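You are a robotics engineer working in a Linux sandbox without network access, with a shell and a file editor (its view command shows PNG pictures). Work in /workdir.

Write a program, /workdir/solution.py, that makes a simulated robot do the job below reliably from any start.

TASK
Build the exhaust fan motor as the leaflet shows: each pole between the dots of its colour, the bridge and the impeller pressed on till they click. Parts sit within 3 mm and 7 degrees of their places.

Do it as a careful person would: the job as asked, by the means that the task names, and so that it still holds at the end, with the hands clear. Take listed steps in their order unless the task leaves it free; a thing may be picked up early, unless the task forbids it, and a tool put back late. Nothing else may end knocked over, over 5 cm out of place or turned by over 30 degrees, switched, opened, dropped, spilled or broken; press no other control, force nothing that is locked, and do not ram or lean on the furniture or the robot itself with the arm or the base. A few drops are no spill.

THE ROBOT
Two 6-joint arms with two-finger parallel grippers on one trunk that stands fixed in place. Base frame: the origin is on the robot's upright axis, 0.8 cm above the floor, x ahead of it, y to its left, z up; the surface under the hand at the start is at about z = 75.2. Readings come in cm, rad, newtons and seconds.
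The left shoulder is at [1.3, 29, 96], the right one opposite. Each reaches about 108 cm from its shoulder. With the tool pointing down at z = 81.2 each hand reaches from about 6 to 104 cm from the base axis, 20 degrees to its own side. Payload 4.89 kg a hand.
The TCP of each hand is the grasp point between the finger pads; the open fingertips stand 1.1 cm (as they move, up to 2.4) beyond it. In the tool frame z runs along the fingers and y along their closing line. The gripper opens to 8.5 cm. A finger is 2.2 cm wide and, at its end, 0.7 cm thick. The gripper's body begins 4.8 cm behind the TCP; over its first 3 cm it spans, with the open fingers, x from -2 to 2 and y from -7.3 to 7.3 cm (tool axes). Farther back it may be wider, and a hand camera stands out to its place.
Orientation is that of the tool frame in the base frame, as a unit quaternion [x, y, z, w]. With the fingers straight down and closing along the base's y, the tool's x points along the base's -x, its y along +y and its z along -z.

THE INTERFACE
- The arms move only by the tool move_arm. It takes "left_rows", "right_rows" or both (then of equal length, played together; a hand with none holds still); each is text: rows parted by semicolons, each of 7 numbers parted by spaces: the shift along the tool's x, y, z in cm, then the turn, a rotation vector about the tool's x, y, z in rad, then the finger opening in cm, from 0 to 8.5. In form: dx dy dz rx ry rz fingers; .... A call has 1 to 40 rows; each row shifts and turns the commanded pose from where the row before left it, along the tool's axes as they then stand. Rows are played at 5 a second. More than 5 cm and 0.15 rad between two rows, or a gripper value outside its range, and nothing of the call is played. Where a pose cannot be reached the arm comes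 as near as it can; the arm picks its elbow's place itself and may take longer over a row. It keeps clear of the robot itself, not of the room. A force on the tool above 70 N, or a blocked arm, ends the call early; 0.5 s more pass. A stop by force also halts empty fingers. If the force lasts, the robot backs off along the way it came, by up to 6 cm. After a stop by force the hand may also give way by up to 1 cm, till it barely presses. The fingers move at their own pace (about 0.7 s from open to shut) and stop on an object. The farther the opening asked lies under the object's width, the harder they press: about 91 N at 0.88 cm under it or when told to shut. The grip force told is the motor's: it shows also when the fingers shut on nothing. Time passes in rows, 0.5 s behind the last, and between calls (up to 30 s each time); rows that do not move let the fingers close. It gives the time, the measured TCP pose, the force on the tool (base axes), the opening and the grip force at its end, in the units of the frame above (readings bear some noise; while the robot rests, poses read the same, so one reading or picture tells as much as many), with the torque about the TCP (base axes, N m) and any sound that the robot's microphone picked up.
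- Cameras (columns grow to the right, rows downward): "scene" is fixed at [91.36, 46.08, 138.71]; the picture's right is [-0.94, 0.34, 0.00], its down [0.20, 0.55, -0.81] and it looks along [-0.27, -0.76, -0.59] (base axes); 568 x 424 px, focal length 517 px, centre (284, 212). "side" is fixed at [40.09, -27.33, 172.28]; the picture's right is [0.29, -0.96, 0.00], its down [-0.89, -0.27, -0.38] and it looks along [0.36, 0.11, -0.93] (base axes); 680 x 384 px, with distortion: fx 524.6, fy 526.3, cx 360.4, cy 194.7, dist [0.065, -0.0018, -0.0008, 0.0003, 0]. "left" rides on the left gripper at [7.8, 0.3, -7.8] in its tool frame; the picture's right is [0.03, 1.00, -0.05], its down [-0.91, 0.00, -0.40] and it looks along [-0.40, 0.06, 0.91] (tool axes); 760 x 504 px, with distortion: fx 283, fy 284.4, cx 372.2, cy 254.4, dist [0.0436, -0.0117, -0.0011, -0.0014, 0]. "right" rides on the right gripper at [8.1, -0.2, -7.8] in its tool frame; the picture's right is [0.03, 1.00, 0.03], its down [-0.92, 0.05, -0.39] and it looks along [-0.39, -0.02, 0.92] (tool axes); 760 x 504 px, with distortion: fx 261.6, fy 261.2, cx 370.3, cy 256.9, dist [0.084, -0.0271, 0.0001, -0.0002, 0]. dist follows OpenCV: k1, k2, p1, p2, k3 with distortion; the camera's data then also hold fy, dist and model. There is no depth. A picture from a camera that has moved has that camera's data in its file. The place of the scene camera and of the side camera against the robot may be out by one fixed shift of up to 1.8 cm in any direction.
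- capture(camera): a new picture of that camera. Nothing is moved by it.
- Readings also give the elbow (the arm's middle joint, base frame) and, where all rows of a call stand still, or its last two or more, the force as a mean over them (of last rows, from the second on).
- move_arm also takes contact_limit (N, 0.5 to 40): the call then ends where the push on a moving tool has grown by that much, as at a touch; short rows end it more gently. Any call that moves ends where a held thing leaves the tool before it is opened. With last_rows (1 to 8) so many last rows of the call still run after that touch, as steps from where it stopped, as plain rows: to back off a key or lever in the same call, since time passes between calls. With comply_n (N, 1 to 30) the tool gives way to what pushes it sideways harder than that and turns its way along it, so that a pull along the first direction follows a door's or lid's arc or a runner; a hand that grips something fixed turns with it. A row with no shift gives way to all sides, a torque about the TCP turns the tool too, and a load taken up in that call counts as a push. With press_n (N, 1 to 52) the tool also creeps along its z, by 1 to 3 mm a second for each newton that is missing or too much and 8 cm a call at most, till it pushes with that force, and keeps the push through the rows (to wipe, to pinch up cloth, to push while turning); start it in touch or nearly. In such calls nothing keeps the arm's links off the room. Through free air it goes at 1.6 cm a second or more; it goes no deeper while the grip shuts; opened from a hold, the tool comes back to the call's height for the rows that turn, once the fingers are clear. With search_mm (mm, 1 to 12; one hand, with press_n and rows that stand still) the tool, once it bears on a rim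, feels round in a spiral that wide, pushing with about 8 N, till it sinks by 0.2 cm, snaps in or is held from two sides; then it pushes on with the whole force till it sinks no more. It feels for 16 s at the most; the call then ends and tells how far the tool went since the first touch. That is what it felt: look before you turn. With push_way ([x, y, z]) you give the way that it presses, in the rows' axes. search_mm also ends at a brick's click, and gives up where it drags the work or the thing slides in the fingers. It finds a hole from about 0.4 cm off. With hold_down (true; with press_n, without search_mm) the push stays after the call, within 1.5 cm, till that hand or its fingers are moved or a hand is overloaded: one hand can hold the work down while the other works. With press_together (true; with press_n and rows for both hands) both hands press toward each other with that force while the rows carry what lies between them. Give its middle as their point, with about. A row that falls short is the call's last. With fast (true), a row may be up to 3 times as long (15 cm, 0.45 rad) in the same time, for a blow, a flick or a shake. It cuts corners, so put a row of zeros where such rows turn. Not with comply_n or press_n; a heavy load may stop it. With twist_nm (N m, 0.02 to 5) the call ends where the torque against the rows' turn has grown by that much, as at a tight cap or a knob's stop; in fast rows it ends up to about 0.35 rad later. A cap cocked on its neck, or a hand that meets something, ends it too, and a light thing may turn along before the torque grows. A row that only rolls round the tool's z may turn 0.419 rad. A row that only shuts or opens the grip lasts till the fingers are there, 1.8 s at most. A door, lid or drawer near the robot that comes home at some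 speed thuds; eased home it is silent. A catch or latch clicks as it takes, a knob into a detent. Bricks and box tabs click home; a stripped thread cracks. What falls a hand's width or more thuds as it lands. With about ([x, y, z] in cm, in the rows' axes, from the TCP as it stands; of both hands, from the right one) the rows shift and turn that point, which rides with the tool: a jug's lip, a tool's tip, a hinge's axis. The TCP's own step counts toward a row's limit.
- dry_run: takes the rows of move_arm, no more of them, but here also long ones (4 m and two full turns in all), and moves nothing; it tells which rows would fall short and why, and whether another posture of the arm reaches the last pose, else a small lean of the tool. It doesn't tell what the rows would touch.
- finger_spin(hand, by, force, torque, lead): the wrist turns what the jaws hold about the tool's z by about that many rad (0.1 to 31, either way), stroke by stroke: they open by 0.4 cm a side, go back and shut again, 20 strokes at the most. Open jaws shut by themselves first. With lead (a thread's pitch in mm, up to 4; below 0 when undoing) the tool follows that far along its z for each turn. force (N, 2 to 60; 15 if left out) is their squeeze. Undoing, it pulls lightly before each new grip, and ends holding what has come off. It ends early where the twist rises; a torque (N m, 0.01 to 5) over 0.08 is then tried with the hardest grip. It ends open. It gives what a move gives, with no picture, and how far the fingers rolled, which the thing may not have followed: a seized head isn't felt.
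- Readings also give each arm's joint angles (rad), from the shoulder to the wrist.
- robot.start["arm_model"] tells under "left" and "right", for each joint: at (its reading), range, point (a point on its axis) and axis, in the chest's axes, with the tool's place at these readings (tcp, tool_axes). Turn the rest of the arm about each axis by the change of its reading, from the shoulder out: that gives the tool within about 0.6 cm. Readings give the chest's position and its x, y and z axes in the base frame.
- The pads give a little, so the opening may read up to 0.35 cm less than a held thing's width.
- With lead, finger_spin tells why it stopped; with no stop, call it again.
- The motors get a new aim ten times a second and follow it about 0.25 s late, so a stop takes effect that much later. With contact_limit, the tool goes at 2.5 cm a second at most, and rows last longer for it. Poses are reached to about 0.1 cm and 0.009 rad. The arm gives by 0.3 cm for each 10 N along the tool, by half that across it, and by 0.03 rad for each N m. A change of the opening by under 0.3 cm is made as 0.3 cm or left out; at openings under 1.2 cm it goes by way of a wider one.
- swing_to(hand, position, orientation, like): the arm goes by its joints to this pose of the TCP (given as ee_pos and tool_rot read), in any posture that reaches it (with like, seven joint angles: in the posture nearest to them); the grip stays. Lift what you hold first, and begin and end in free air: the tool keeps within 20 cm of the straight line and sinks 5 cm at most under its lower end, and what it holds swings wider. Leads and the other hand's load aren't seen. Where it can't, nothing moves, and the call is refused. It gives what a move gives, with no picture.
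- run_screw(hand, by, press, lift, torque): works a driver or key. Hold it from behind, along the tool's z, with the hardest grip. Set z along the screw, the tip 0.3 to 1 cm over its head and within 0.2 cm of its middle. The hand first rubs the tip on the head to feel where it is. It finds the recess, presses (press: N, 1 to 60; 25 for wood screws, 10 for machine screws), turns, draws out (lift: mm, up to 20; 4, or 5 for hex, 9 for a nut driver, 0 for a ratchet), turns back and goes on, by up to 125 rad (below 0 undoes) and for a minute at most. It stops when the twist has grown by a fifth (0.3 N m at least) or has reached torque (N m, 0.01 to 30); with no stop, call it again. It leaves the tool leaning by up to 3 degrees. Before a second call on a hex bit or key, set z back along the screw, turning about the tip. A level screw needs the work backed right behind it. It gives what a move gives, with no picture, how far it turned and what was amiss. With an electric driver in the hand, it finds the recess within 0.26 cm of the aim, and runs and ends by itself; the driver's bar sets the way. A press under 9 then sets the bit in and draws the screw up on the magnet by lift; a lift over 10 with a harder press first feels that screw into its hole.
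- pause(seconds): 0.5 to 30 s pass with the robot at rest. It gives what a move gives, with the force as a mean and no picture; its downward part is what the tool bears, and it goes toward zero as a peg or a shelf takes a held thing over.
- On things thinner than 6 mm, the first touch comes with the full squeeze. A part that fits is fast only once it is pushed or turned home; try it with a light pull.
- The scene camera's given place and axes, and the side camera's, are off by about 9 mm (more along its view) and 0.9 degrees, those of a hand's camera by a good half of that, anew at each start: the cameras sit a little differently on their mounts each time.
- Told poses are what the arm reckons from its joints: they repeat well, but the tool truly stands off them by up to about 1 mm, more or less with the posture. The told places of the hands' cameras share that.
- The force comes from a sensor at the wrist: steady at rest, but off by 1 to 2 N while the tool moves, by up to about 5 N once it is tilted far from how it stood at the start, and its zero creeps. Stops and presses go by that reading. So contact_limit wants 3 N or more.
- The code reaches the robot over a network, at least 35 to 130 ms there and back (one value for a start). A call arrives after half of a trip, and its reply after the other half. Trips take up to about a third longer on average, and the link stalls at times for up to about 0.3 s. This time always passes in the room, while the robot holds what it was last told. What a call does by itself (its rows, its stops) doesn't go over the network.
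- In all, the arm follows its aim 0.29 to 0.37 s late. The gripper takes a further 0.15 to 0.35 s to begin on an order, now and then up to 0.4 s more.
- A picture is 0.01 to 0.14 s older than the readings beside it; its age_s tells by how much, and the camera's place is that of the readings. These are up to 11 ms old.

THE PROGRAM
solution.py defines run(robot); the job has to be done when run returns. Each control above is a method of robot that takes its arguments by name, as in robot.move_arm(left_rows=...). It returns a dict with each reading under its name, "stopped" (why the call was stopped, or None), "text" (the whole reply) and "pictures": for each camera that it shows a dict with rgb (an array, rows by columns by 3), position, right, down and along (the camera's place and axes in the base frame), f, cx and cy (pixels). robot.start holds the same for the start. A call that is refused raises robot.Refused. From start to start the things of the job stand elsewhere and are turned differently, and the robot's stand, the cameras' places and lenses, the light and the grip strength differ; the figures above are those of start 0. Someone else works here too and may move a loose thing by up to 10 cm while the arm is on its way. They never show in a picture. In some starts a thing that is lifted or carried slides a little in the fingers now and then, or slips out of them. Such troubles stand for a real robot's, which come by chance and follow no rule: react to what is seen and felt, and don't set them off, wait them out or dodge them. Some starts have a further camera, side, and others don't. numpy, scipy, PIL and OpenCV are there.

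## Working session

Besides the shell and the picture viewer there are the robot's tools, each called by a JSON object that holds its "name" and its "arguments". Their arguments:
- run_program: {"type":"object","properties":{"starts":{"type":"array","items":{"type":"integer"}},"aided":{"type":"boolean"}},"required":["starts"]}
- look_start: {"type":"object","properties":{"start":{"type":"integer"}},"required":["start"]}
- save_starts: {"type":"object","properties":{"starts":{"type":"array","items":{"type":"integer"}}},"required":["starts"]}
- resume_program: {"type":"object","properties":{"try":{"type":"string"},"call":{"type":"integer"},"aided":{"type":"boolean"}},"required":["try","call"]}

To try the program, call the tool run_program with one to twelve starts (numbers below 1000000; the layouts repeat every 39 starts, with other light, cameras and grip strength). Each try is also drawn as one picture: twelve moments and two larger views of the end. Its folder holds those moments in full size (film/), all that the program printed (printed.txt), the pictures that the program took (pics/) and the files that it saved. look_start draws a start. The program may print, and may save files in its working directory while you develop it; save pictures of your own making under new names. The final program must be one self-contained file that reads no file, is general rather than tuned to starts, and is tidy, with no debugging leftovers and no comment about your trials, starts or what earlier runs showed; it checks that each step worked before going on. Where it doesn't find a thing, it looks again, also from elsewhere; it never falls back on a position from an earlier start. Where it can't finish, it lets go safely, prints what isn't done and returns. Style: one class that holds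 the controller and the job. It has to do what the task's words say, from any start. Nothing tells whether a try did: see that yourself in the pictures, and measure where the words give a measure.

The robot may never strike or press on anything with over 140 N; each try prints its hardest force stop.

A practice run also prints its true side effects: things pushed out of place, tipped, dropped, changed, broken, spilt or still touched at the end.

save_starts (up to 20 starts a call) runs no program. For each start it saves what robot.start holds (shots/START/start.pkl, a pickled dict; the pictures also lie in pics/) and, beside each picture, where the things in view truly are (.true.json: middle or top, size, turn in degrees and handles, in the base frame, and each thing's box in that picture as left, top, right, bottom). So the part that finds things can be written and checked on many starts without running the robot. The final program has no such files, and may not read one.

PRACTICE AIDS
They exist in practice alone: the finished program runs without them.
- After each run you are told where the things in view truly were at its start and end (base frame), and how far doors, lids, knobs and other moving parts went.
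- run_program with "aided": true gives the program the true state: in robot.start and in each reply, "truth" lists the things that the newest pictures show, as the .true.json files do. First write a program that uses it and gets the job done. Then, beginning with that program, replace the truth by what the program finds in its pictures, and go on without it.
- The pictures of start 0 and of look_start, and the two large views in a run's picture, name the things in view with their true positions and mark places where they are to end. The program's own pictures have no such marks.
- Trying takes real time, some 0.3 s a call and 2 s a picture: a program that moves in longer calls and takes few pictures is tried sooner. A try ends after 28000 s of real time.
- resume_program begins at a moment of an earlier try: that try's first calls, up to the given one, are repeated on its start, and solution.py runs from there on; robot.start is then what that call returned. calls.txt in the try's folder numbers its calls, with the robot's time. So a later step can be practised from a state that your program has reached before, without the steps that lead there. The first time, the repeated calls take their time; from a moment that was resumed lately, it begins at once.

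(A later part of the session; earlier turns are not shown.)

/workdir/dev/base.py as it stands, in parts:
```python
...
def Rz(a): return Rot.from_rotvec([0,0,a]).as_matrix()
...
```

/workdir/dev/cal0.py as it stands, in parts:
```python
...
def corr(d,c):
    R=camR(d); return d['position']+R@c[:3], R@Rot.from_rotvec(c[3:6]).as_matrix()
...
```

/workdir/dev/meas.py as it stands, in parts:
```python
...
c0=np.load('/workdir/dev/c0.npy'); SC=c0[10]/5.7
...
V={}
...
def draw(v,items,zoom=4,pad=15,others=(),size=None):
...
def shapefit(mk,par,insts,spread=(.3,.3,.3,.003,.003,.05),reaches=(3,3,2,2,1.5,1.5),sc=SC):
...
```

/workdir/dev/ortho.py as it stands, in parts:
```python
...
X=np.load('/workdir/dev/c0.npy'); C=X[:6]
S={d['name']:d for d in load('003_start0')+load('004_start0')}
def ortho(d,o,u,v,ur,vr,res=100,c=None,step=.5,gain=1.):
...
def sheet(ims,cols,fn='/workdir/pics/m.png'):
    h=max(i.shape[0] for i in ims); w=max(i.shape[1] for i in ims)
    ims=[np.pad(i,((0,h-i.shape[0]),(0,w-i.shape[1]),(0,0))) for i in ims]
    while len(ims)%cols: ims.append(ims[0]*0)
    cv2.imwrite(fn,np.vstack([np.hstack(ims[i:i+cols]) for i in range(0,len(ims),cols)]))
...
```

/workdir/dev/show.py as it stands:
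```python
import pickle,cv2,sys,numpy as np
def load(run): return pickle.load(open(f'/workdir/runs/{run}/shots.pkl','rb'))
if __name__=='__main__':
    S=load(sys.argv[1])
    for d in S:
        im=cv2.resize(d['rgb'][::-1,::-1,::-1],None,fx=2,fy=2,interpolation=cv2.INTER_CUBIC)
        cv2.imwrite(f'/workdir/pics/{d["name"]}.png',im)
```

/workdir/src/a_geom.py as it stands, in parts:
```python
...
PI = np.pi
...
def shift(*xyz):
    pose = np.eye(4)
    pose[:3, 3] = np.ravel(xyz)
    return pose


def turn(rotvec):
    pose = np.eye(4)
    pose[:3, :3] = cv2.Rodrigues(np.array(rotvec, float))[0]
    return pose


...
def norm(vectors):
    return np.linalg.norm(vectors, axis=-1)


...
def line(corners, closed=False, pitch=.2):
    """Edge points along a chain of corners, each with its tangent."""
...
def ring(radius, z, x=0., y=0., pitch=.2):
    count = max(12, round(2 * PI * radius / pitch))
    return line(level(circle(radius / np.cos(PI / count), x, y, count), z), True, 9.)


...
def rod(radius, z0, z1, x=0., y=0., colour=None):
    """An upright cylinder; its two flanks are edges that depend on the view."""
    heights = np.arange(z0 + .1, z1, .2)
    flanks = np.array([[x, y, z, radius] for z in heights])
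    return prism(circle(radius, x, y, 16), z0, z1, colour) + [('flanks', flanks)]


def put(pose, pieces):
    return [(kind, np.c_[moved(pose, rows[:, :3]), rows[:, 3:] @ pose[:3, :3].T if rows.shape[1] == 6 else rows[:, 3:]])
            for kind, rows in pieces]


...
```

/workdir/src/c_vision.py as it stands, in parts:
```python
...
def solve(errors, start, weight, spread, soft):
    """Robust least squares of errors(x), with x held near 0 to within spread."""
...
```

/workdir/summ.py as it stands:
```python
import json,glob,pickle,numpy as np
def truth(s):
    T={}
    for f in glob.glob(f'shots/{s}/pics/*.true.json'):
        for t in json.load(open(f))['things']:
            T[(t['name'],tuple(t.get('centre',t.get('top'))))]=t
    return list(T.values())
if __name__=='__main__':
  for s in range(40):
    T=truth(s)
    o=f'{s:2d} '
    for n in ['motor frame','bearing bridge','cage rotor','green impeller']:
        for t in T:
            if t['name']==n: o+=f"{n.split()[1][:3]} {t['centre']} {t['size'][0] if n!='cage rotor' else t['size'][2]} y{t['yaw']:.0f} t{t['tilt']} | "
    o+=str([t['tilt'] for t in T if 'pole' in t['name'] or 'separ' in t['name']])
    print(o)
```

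View /workdir/pics/m.png

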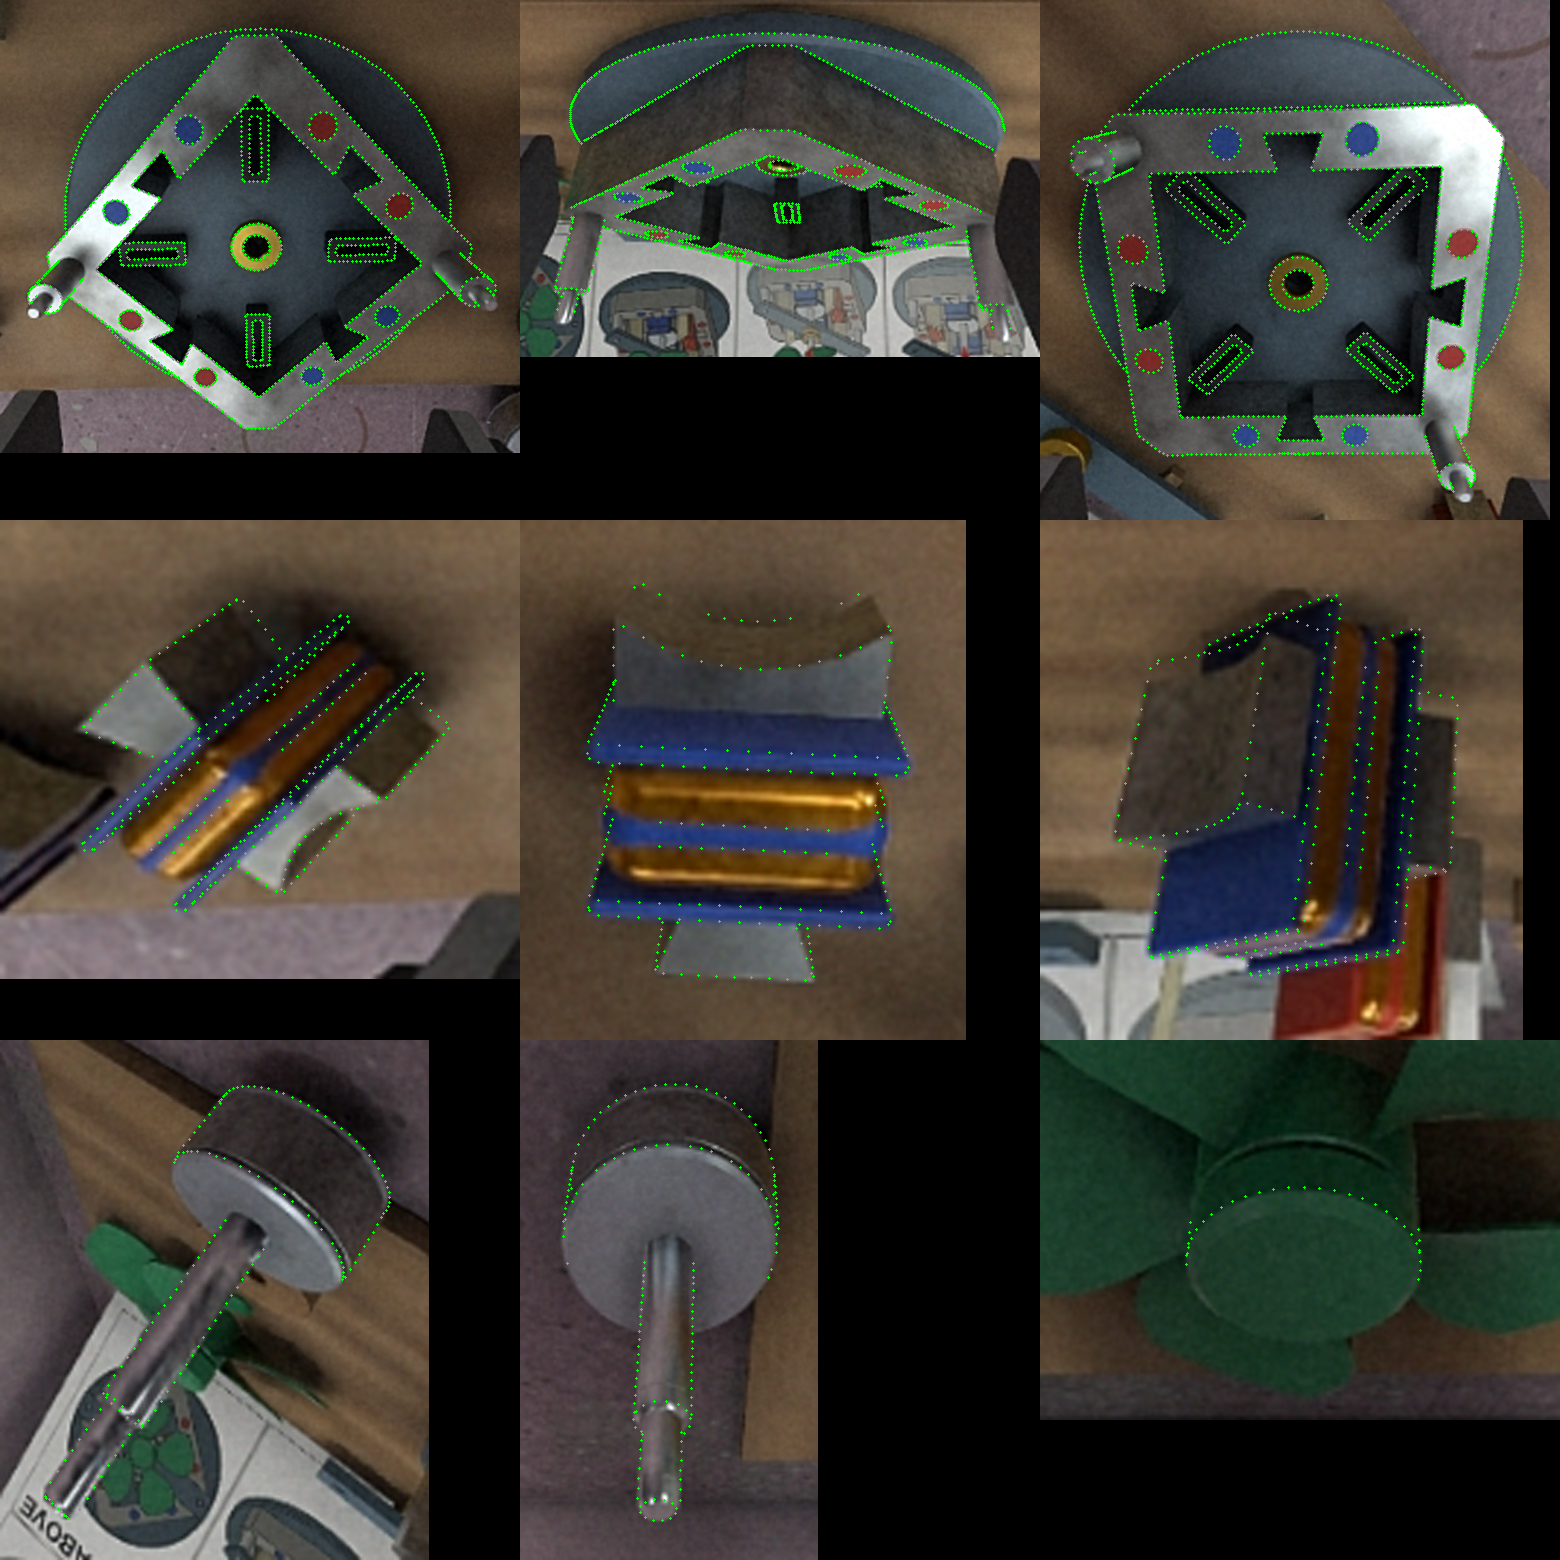

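```bash
cd /workdir/dev; python3 -c "
from ortho import *
ims=[]
for g in('g0.5','g2.5','g8.5'):
  p,R=S[g]['tcp']
  ims.append(ortho(g,p+1.1*R[:,0],R[:,1],-R[:,2],(-1,8.5),(-3,6),res=55,gain=2.2))
sheet(ims,3,'/workdir/pics/a.png')
a=cv2.imread('/workdir/pics/a.png')
b=cv2.resize(cv2.imread('/workdir/shots/8/pics/000_scene.png')[0:170,310:480],None,fx=3,fy=3,interpolation=2)
c=cv2.resize(cv2.imread('/workdir/shots/9/pics/000_scene.png')[130:385,313:568],None,fx=2,fy=2,interpolation=2)
d=cv2.resize(cv2.imread('/workdir/shots/1/pics/000_scene.png')[0:255,313:568],None,fx=2,fy=2,interpolation=2)
sheet([a,np.clip(np.hstack([b,c,d])*1.6,0,255).astype(np.uint8)],1)
def ray(n,u,v):
  d=S[n]; p,R=corr(d,C); q=np.array([[[759.5-u/2-.25,503.5-v/2-.25]]])
  q=cv2.undistortPoints(q,np.array([[d['f'],0,d['cx']],[0,d['fy'],d['cy']],[0,0,1]]),d['dist']).ravel(); r=R@np.r_[q,1]; return p,r/np.linalg.norm(r)
def tri(*obs):
  A=0;b=0
  for o in obs:
    p,r=ray(*o); M=np.eye(3)-np.outer(r,r); A=A+M;b=b+M@p
  P=np.linalg.solve(A,b); return P.round(1),((P-[X[6],X[7],76.07])@Rz(X[9])).round(1)
print('leaf bl',tri(('leaf3',475,833),('leaf4',25,820),('bridge',195,315),('seps',787,343)))
print('leaf br',tri(('leaf3',1478,802),('leaf4',1079,779),('bridge',1448,296)))
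print('leaf top rule r',tri(('leaf3',1268,149),('leaf4',841,138)))
print('leaf top rule l',tri(('leaf3',763,128),('leaf4',299,100)))
print('shaft',tri(('poles',60,225),('poles3',280,130)))
"; cd ..; python3 -c "
from summ import *
for s in range(39):
  T=truth(s); b=[t for t in T if t['name']=='bearing bridge'][0]; a=np.radians(b['yaw']+90); sc=b['size'][0]/17.6
  R=np.array([[np.cos(a),-np.sin(a)],[np.sin(a),np.cos(a)]]); F=np.array(b['centre'][:2])-R@[13.6*sc,-2*sc]
  o=f'{s} {sc:.2f} F{F.round(0)} '
  for t in T:
    if t['name'] in('right emergency stop','cage rotor','rusty wound stator','exhaust fan board') : o+=t['name'][-5:]+str(((t['centre'][:2]-F)@R).round(1))
  P=np.array([(t['centre'][:2]-F)@R for t in T if 'pole' in t['name']]); Q=np.array([(t['centre'][:2]-F)@R for t in T if 'separ' in t['name']])
  from scipy.spatial.distance import pdist
  print(o,'P',P.min(0).round(0),P.max(0).round(0),pdist(P).min().round(1),'S',Q.min(0).round(0),Q.max(0).round(0),pdist(Q).min().round(1))
"
```

```text
leaf bl (array([92.3, -4.2, 75.8]), array([18.1, 16.9, -0.3]))
leaf br (array([ 95.9, -46.1,  75.7]), array([ 18.1, -25.1,  -0.4]))
leaf top rule r (array([108.8, -34.1,  99. ]), array([ 32. , -14.2,  22.9]))
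leaf top rule l (array([106.7, -14. ,  99.1]), array([31.5,  6. , 23. ]))
shaft (array([77.3, 15.2, 79.5]), array([ 4.6, 37.6,  3.5]))
0 1.02 F[ 76. -23.] rotor[-11.6 -15.2] stop[-2.2 33.8] P [-7. 15.] [ 4. 22.] 6.0 S [10. 10.] [14. 25.] 4.3
1 1.00 F[ 81. -32.] rotor[-11.2 -16.6]board[ 3.3 -0.1] P [-7. 12.] [ 4. 21.] 7.3 S [10. 12.] [12. 23.] 3.3
2 1.00 F[ 84. -31.] rotor[-13.1 -16. ] stop[-2.3 33.8] P [-7. 12.] [ 4. 21.] 4.8 S [9. 9.] [12. 20.] 2.7
3 0.97 F[ 81. -27.] rotor[-16.5 -16. ] stop[-2.2 33.9] P [-6. 11.] [ 3. 23.] 5.1 S [ 9. 10.] [12. 20.] 3.1
4 1.02 F[ 70. -35.] rotor[-14.3  -5.8] stop[-2.5 33.7]tator[ 3.6 37.5] P [-8. 13.] [ 7. 22.] 6.4 S [12. 12.] [12. 23.] 2.2
5 0.99 F[ 80. -42.] rotor[-15.8  -4.4] stop[-2.1 33.9] P [-7. 14.] [ 4. 23.] 6.4 S [11. 12.] [14. 23.] 3.4
6 0.93 F[ 66. -44.] rotor[-14.9 -16.3] stop[-2.5 33.9] P [-6. 13.] [ 1. 19.] 5.4 S [10. 11.] [12. 23.] 3.4
7 1.02 F[ 73. -36.] rotor[-15.   -5.2] stop[-2.2 33.8] P [-6. 15.] [ 5. 24.] 6.0 S [12. 10.] [12. 24.] 3.5
8 1.03 F[ 62. -48.] rotor[-14.  -11.4]tator[ 3.9 37.5] P [-5. 14.] [ 2. 23.] 5.6 S [10. 10.] [14. 25.] 5.2
9 1.01 F[ 69. -28.] rotor[-13.2 -11.6] stop[-2.4 33.8] P [-7. 12.] [ 4. 22.] 6.3 S [11. 10.] [12. 24.] 2.4
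10 1.02 F[ 74. -30.] rotor[-14.3 -10.7] stop[-2.2 33.8]tator[ 4.  37.5] P [-5. 13.] [ 4. 21.] 4.8 S [12. 12.] [14. 24.] 3.7
11 1.02 F[ 76. -29.] rotor[-11.3 -14.7] stop[-2.2 33.8] P [-5. 12.] [ 5. 22.] 7.5 S [12. 10.] [13. 22.] 2.4
12 0.97 F[ 82. -33.] rotor[ -9.6 -13.8] stop[-2.6 33.7] P [-7. 12.] [ 2. 23.] 7.7 S [11. 11.] [13. 23.] 1.7
13 1.04 F[ 68. -36.] rotor[-13.8  -6.9] stop[-2.2 33.8]tator[ 4.  37.5] P [-6. 14.] [ 1. 24.] 6.2 S [12. 14.] [13. 25.] 2.0
14 0.96 F[ 73. -41.] rotor[-14.2 -12.9] stop[-2.5 33.8] P [-8. 14.] [ 2. 21.] 4.6 S [11.  9.] [12. 20.] 2.4
15 1.02 F[ 75. -28.] rotor[-13.7  -5.3] stop[-2.3 33.8] P [-5. 14.] [ 4. 22.] 7.4 S [12.  9.] [13. 24.] 3.9
16 1.01 F[ 70. -37.] rotor[-15.1 -15.3] stop[-2.3 33.8] P [-7. 15.] [ 2. 22.] 5.6 S [11. 10.] [13. 22.] 2.0
17 1.02 F[ 76. -42.] rotor[-14.2 -10.7] stop[-2.1 33.8] P [-6. 16.] [ 3. 23.] 5.3 S [11. 11.] [13. 24.] 3.0
18 0.98 F[ 74. -35.] rotor[-13.2 -14.7] stop[-2.8 33.7] P [-5. 12.] [ 2. 22.] 5.7 S [10. 10.] [12. 23.] 3.5
19 1.02 F[ 81. -39.] rotor[-15.7  -9.6] stop[-2.1 33.9] P [-5. 13.] [ 3. 23.] 6.4 S [13. 10.] [13. 23.] 3.4
20 1.02 F[ 63. -44.] rotor[-12.3 -14.2] stop[-2.3 33.9] P [-7. 14.] [ 4. 22.] 6.4 S [12.  9.] [13. 24.] 3.3
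21 0.95 F[ 70. -37.] rotor[-14.8 -12.9] stop[-2.4 33.9] P [-7. 12.] [ 4. 23.] 4.8 S [10. 12.] [12. 20.] 2.2
22 1.02 F[ 68. -33.] rotor[-15.8  -4.4] stop[-2.6 33.6]tator[ 3.4 37.4] P [-6. 14.] [ 2. 22.] 5.7 S [11. 10.] [12. 23.] 3.6
23 1.03 F[ 73. -40.] rotor[-15.8 -11.7] stop[-2.3 33.7] P [-7. 14.] [ 2. 23.] 5.4 S [11. 14.] [13. 22.] 2.3
24 0.98 F[ 68. -34.] rotor[ -4.8 -15.3] stop[-2.6 33.8] P [-7. 15.] [ 3. 21.] 5.0 S [10. 12.] [14. 23.] 3.5
25 1.03 F[ 63. -34.] rotor[-12.8 -14.4] stop[-2.3 33.9] P [-7. 15.] [ 3. 23.] 6.7 S [10. 13.] [14. 24.] 3.3
26 1.03 F[ 76. -39.] rotor[-10.3 -14.9] stop[-2.5 33.8] P [-5. 15.] [ 4. 23.] 5.3 S [11. 10.] [13. 23.] 1.9
27 1.03 F[ 68. -32.] rotor[-13.6 -13.1] stop[-2.1 33.9]tator[ 4.1 37.6] P [-7. 14.] [ 3. 23.] 6.0 S [11.  9.] [13. 24.] 3.1
28 1.03 F[ 65. -36.] rotor[-12.5 -15.8] stop[-2.3 33.8]tator[ 3.9 37.5] P [-6. 12.] [ 4. 23.] 5.6 S [11. 13.] [13. 24.] 3.5
29 1.03 F[ 69. -48.] rotor[-14.3  -2.7] stop[-2.1 33.9] P [-6. 13.] [ 2. 23.] 5.5 S [12. 11.] [14. 24.] 3.3
30 1.04 F[ 80. -39.] rotor[-13.  -16.4] stop[-2.5 33.6] P [-6. 13.] [ 1. 22.] 5.2 S [10. 13.] [13. 25.] 3.9
31 1.03 F[ 63. -36.] rotor[-16.4 -14.9] stop[-2.7 33.6]tator[ 3.5 37.3] P [-7. 13.] [ 4. 23.] 7.5 S [10. 13.] [14. 24.] 2.0
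32 1.02 F[ 71. -34.] rotor[-13.5  -6.4] stop[-2.6 33.6] P [-7. 11.] [ 1. 22.] 6.1 S [12. 13.] [14. 24.] 3.2
33 1.02 F[ 62. -38.] rotor[-10.4 -16.1] stop[-2.6 33.7] P [-7. 11.] [ 4. 23.] 6.8 S [11.  9.] [14. 24.] 3.9
34 0.95 F[ 76. -37.] rotor[ -4.6 -14.7] stop[-2.5 33.8] P [-4. 15.] [ 3. 21.] 5.5 S [11. 12.] [12. 23.] 2.2
35 1.02 F[ 68. -34.] rotor[ -9.1 -14.9] stop[-2.3 33.8] P [-5. 12.] [ 2. 22.] 4.6 S [12. 10.] [13. 23.] 2.2
36 0.93 F[ 79. -41.] rotor[-16.   -5.2] stop[-2.8 33.7] P [-5. 11.] [ 1. 20.] 5.7 S [ 9. 11.] [12. 19.] 3.3
37 0.95 F[ 82. -31.] rotor[-14.3  -6.5] stop[-2.3 33.9] P [-7. 14.] [ 2. 21.] 5.9 S [11.  9.] [12. 23.] 2.1
38 1.02 F[ 75. -35.] rotor[ -4.9 -15.9] stop[-2.3 33.8] P [-5. 13.] [ 3. 22.] 5.9 S [11. 13.] [13. 21.] 2.6
```

View /workdir/pics/m.png

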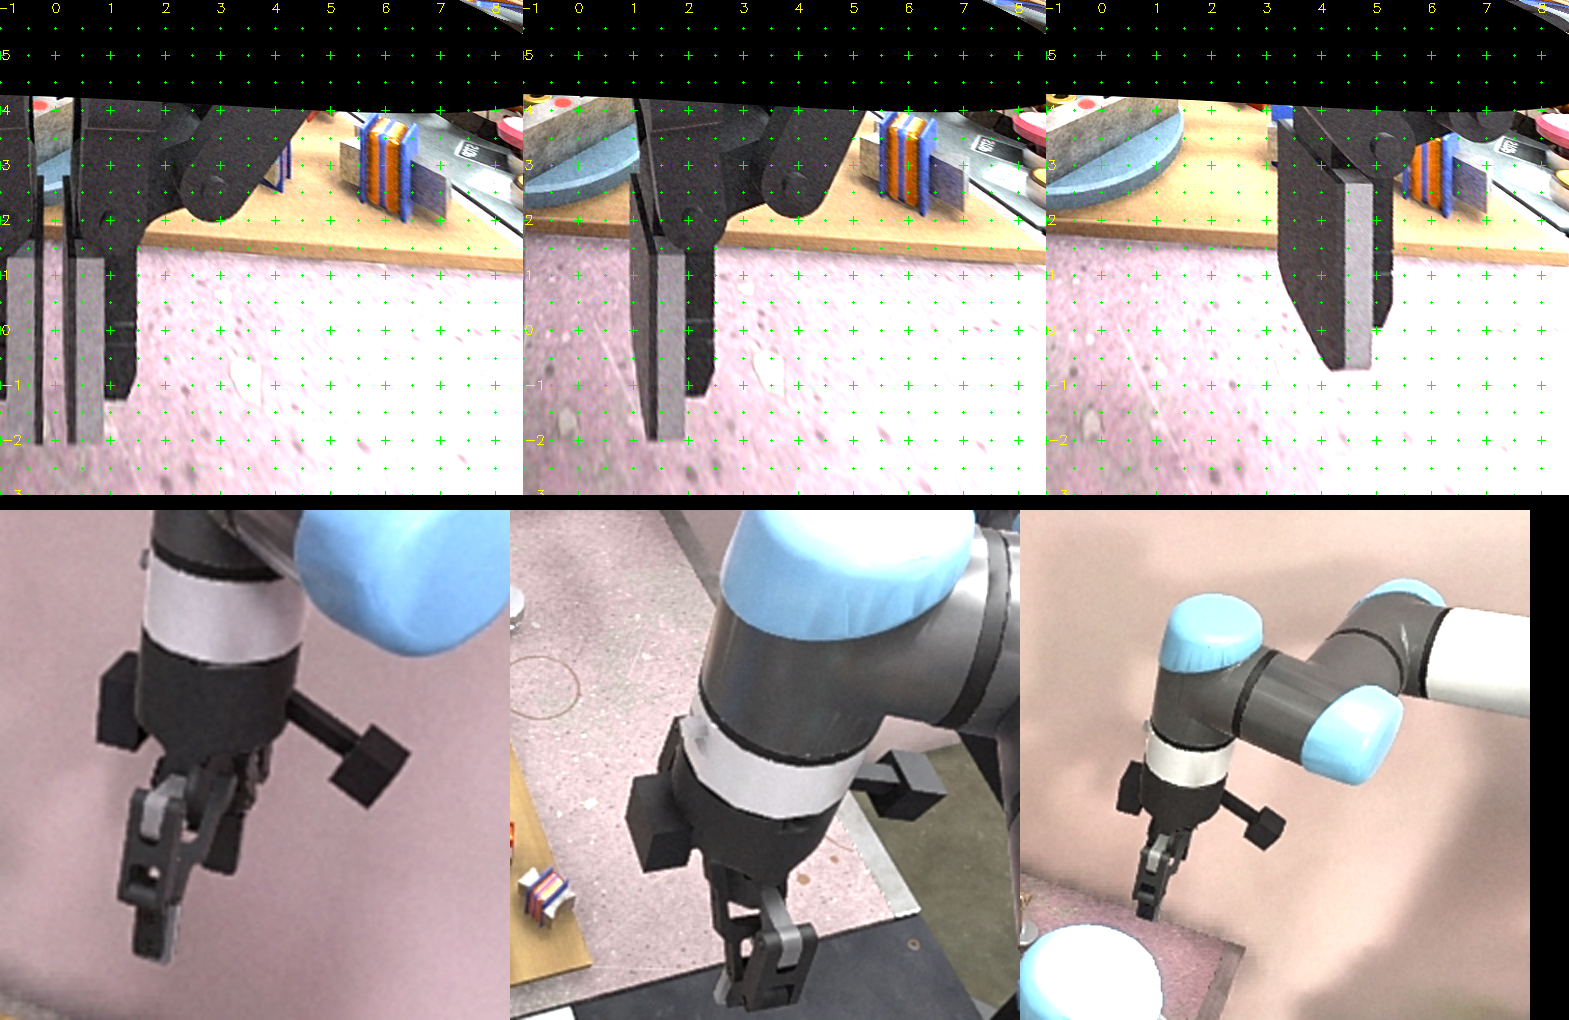

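```bash
cd /workdir/dev; cat > m2.py <<'E'
from meas import *
Z0=76.067
def imp(p):
    rs=[1.7,2.6,3.6,4.5,5.15,p.r5]
    A=[[r,getattr(p,f'a{i}'),p.z+getattr(p,f'k{i}')] for i,r in enumerate(rs)]
    B=[[r,-getattr(p,f'a{i}'),p.z-getattr(p,f'k{i}')] for i,r in enumerate(rs)]
    bl=line(A+[[p.r6,.8,p.z+p.k5/2],[p.r6,-.8,p.z-p.k5/2]]+B[::-1],pitch=.3)
    o=rod(p.r,2.05,2.7)+ring(p.r2,p.h)+rod(p.r3,0,2.)+ring(p.r3,p.h0)+ring(p.r4,p.h1)
    for k in range(5): o+=put(turn(Z*k*2*PI/5),bl)
    return o
ims=[]
for sg in(1,-1):
    par=dict(r=1.7,r2=1.7,h=2.75,r3=1.6,h0=0,r4=1.7,h1=1.9,z=1.,r5=5.85,r6=6.05)
    for i,(a,k) in enumerate(zip([.65,1.45,2.1,2.35,2.28,1.8],[.4,.6,.7,.7,.6,.4])): par[f'a{i}']=a; par[f'k{i}']=k*sg
    b,P=shapefit(imp,par,[(shift(84.02,-40.08,Z0)@turn(Z*(PI+c0[9])),['i0','i1','r2','frame','f7','f5','f8','bridge','r0','f4','f6'])],spread=(.3,.3,.001,.001,.001,.02),reaches=(7,6,5,4,3,3,2,2,1.5))
    ims+=[draw(V[n],[(b,P[0])],size=500,pad=10) for n in('i0','i1','r2')]
sheet(ims,3)
E
python3 m2.py
```

```text
{'r': 1.691, 'r2': 1.7, 'h': 2.761, 'r3': 1.705, 'h0': 0.015, 'r4': 1.713, 'h1': 1.859, 'z': 0.896, 'r5': 5.763, 'r6': 5.982, 'a0': 0.661, 'k0': 0.73, 'a1': 1.275, 'k1': 0.692, 'a2': 1.956, 'k2': 0.631, 'a3': 2.209, 'k3': 0.548, 'a4': 2.039, 'k4': 0.454, 'a5': 1.681, 'k5': 0.345} med 0.27 3160
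   [ 84.023 -40.071  76.067] [ 6.0000e-02  2.3000e-01 -1.7519e+02]
{'r': 1.69, 'r2': 1.7, 'h': 2.759, 'r3': 1.704, 'h0': 0.012, 'r4': 1.708, 'h1': 1.852, 'z': 0.896, 'r5': 5.744, 'r6': 5.984, 'a0': 0.56, 'k0': -0.492, 'a1': 1.334, 'k1': -0.559, 'a2': 2.148, 'k2': -0.591, 'a3': 2.097, 'k3': -0.713, 'a4': 2.478, 'k4': -0.249, 'a5': 1.739, 'k5': 0.355} med 0.38 3025
   [ 84.026 -40.073  76.067] [-1.0000e-02  2.2000e-01 -1.7523e+02]
```

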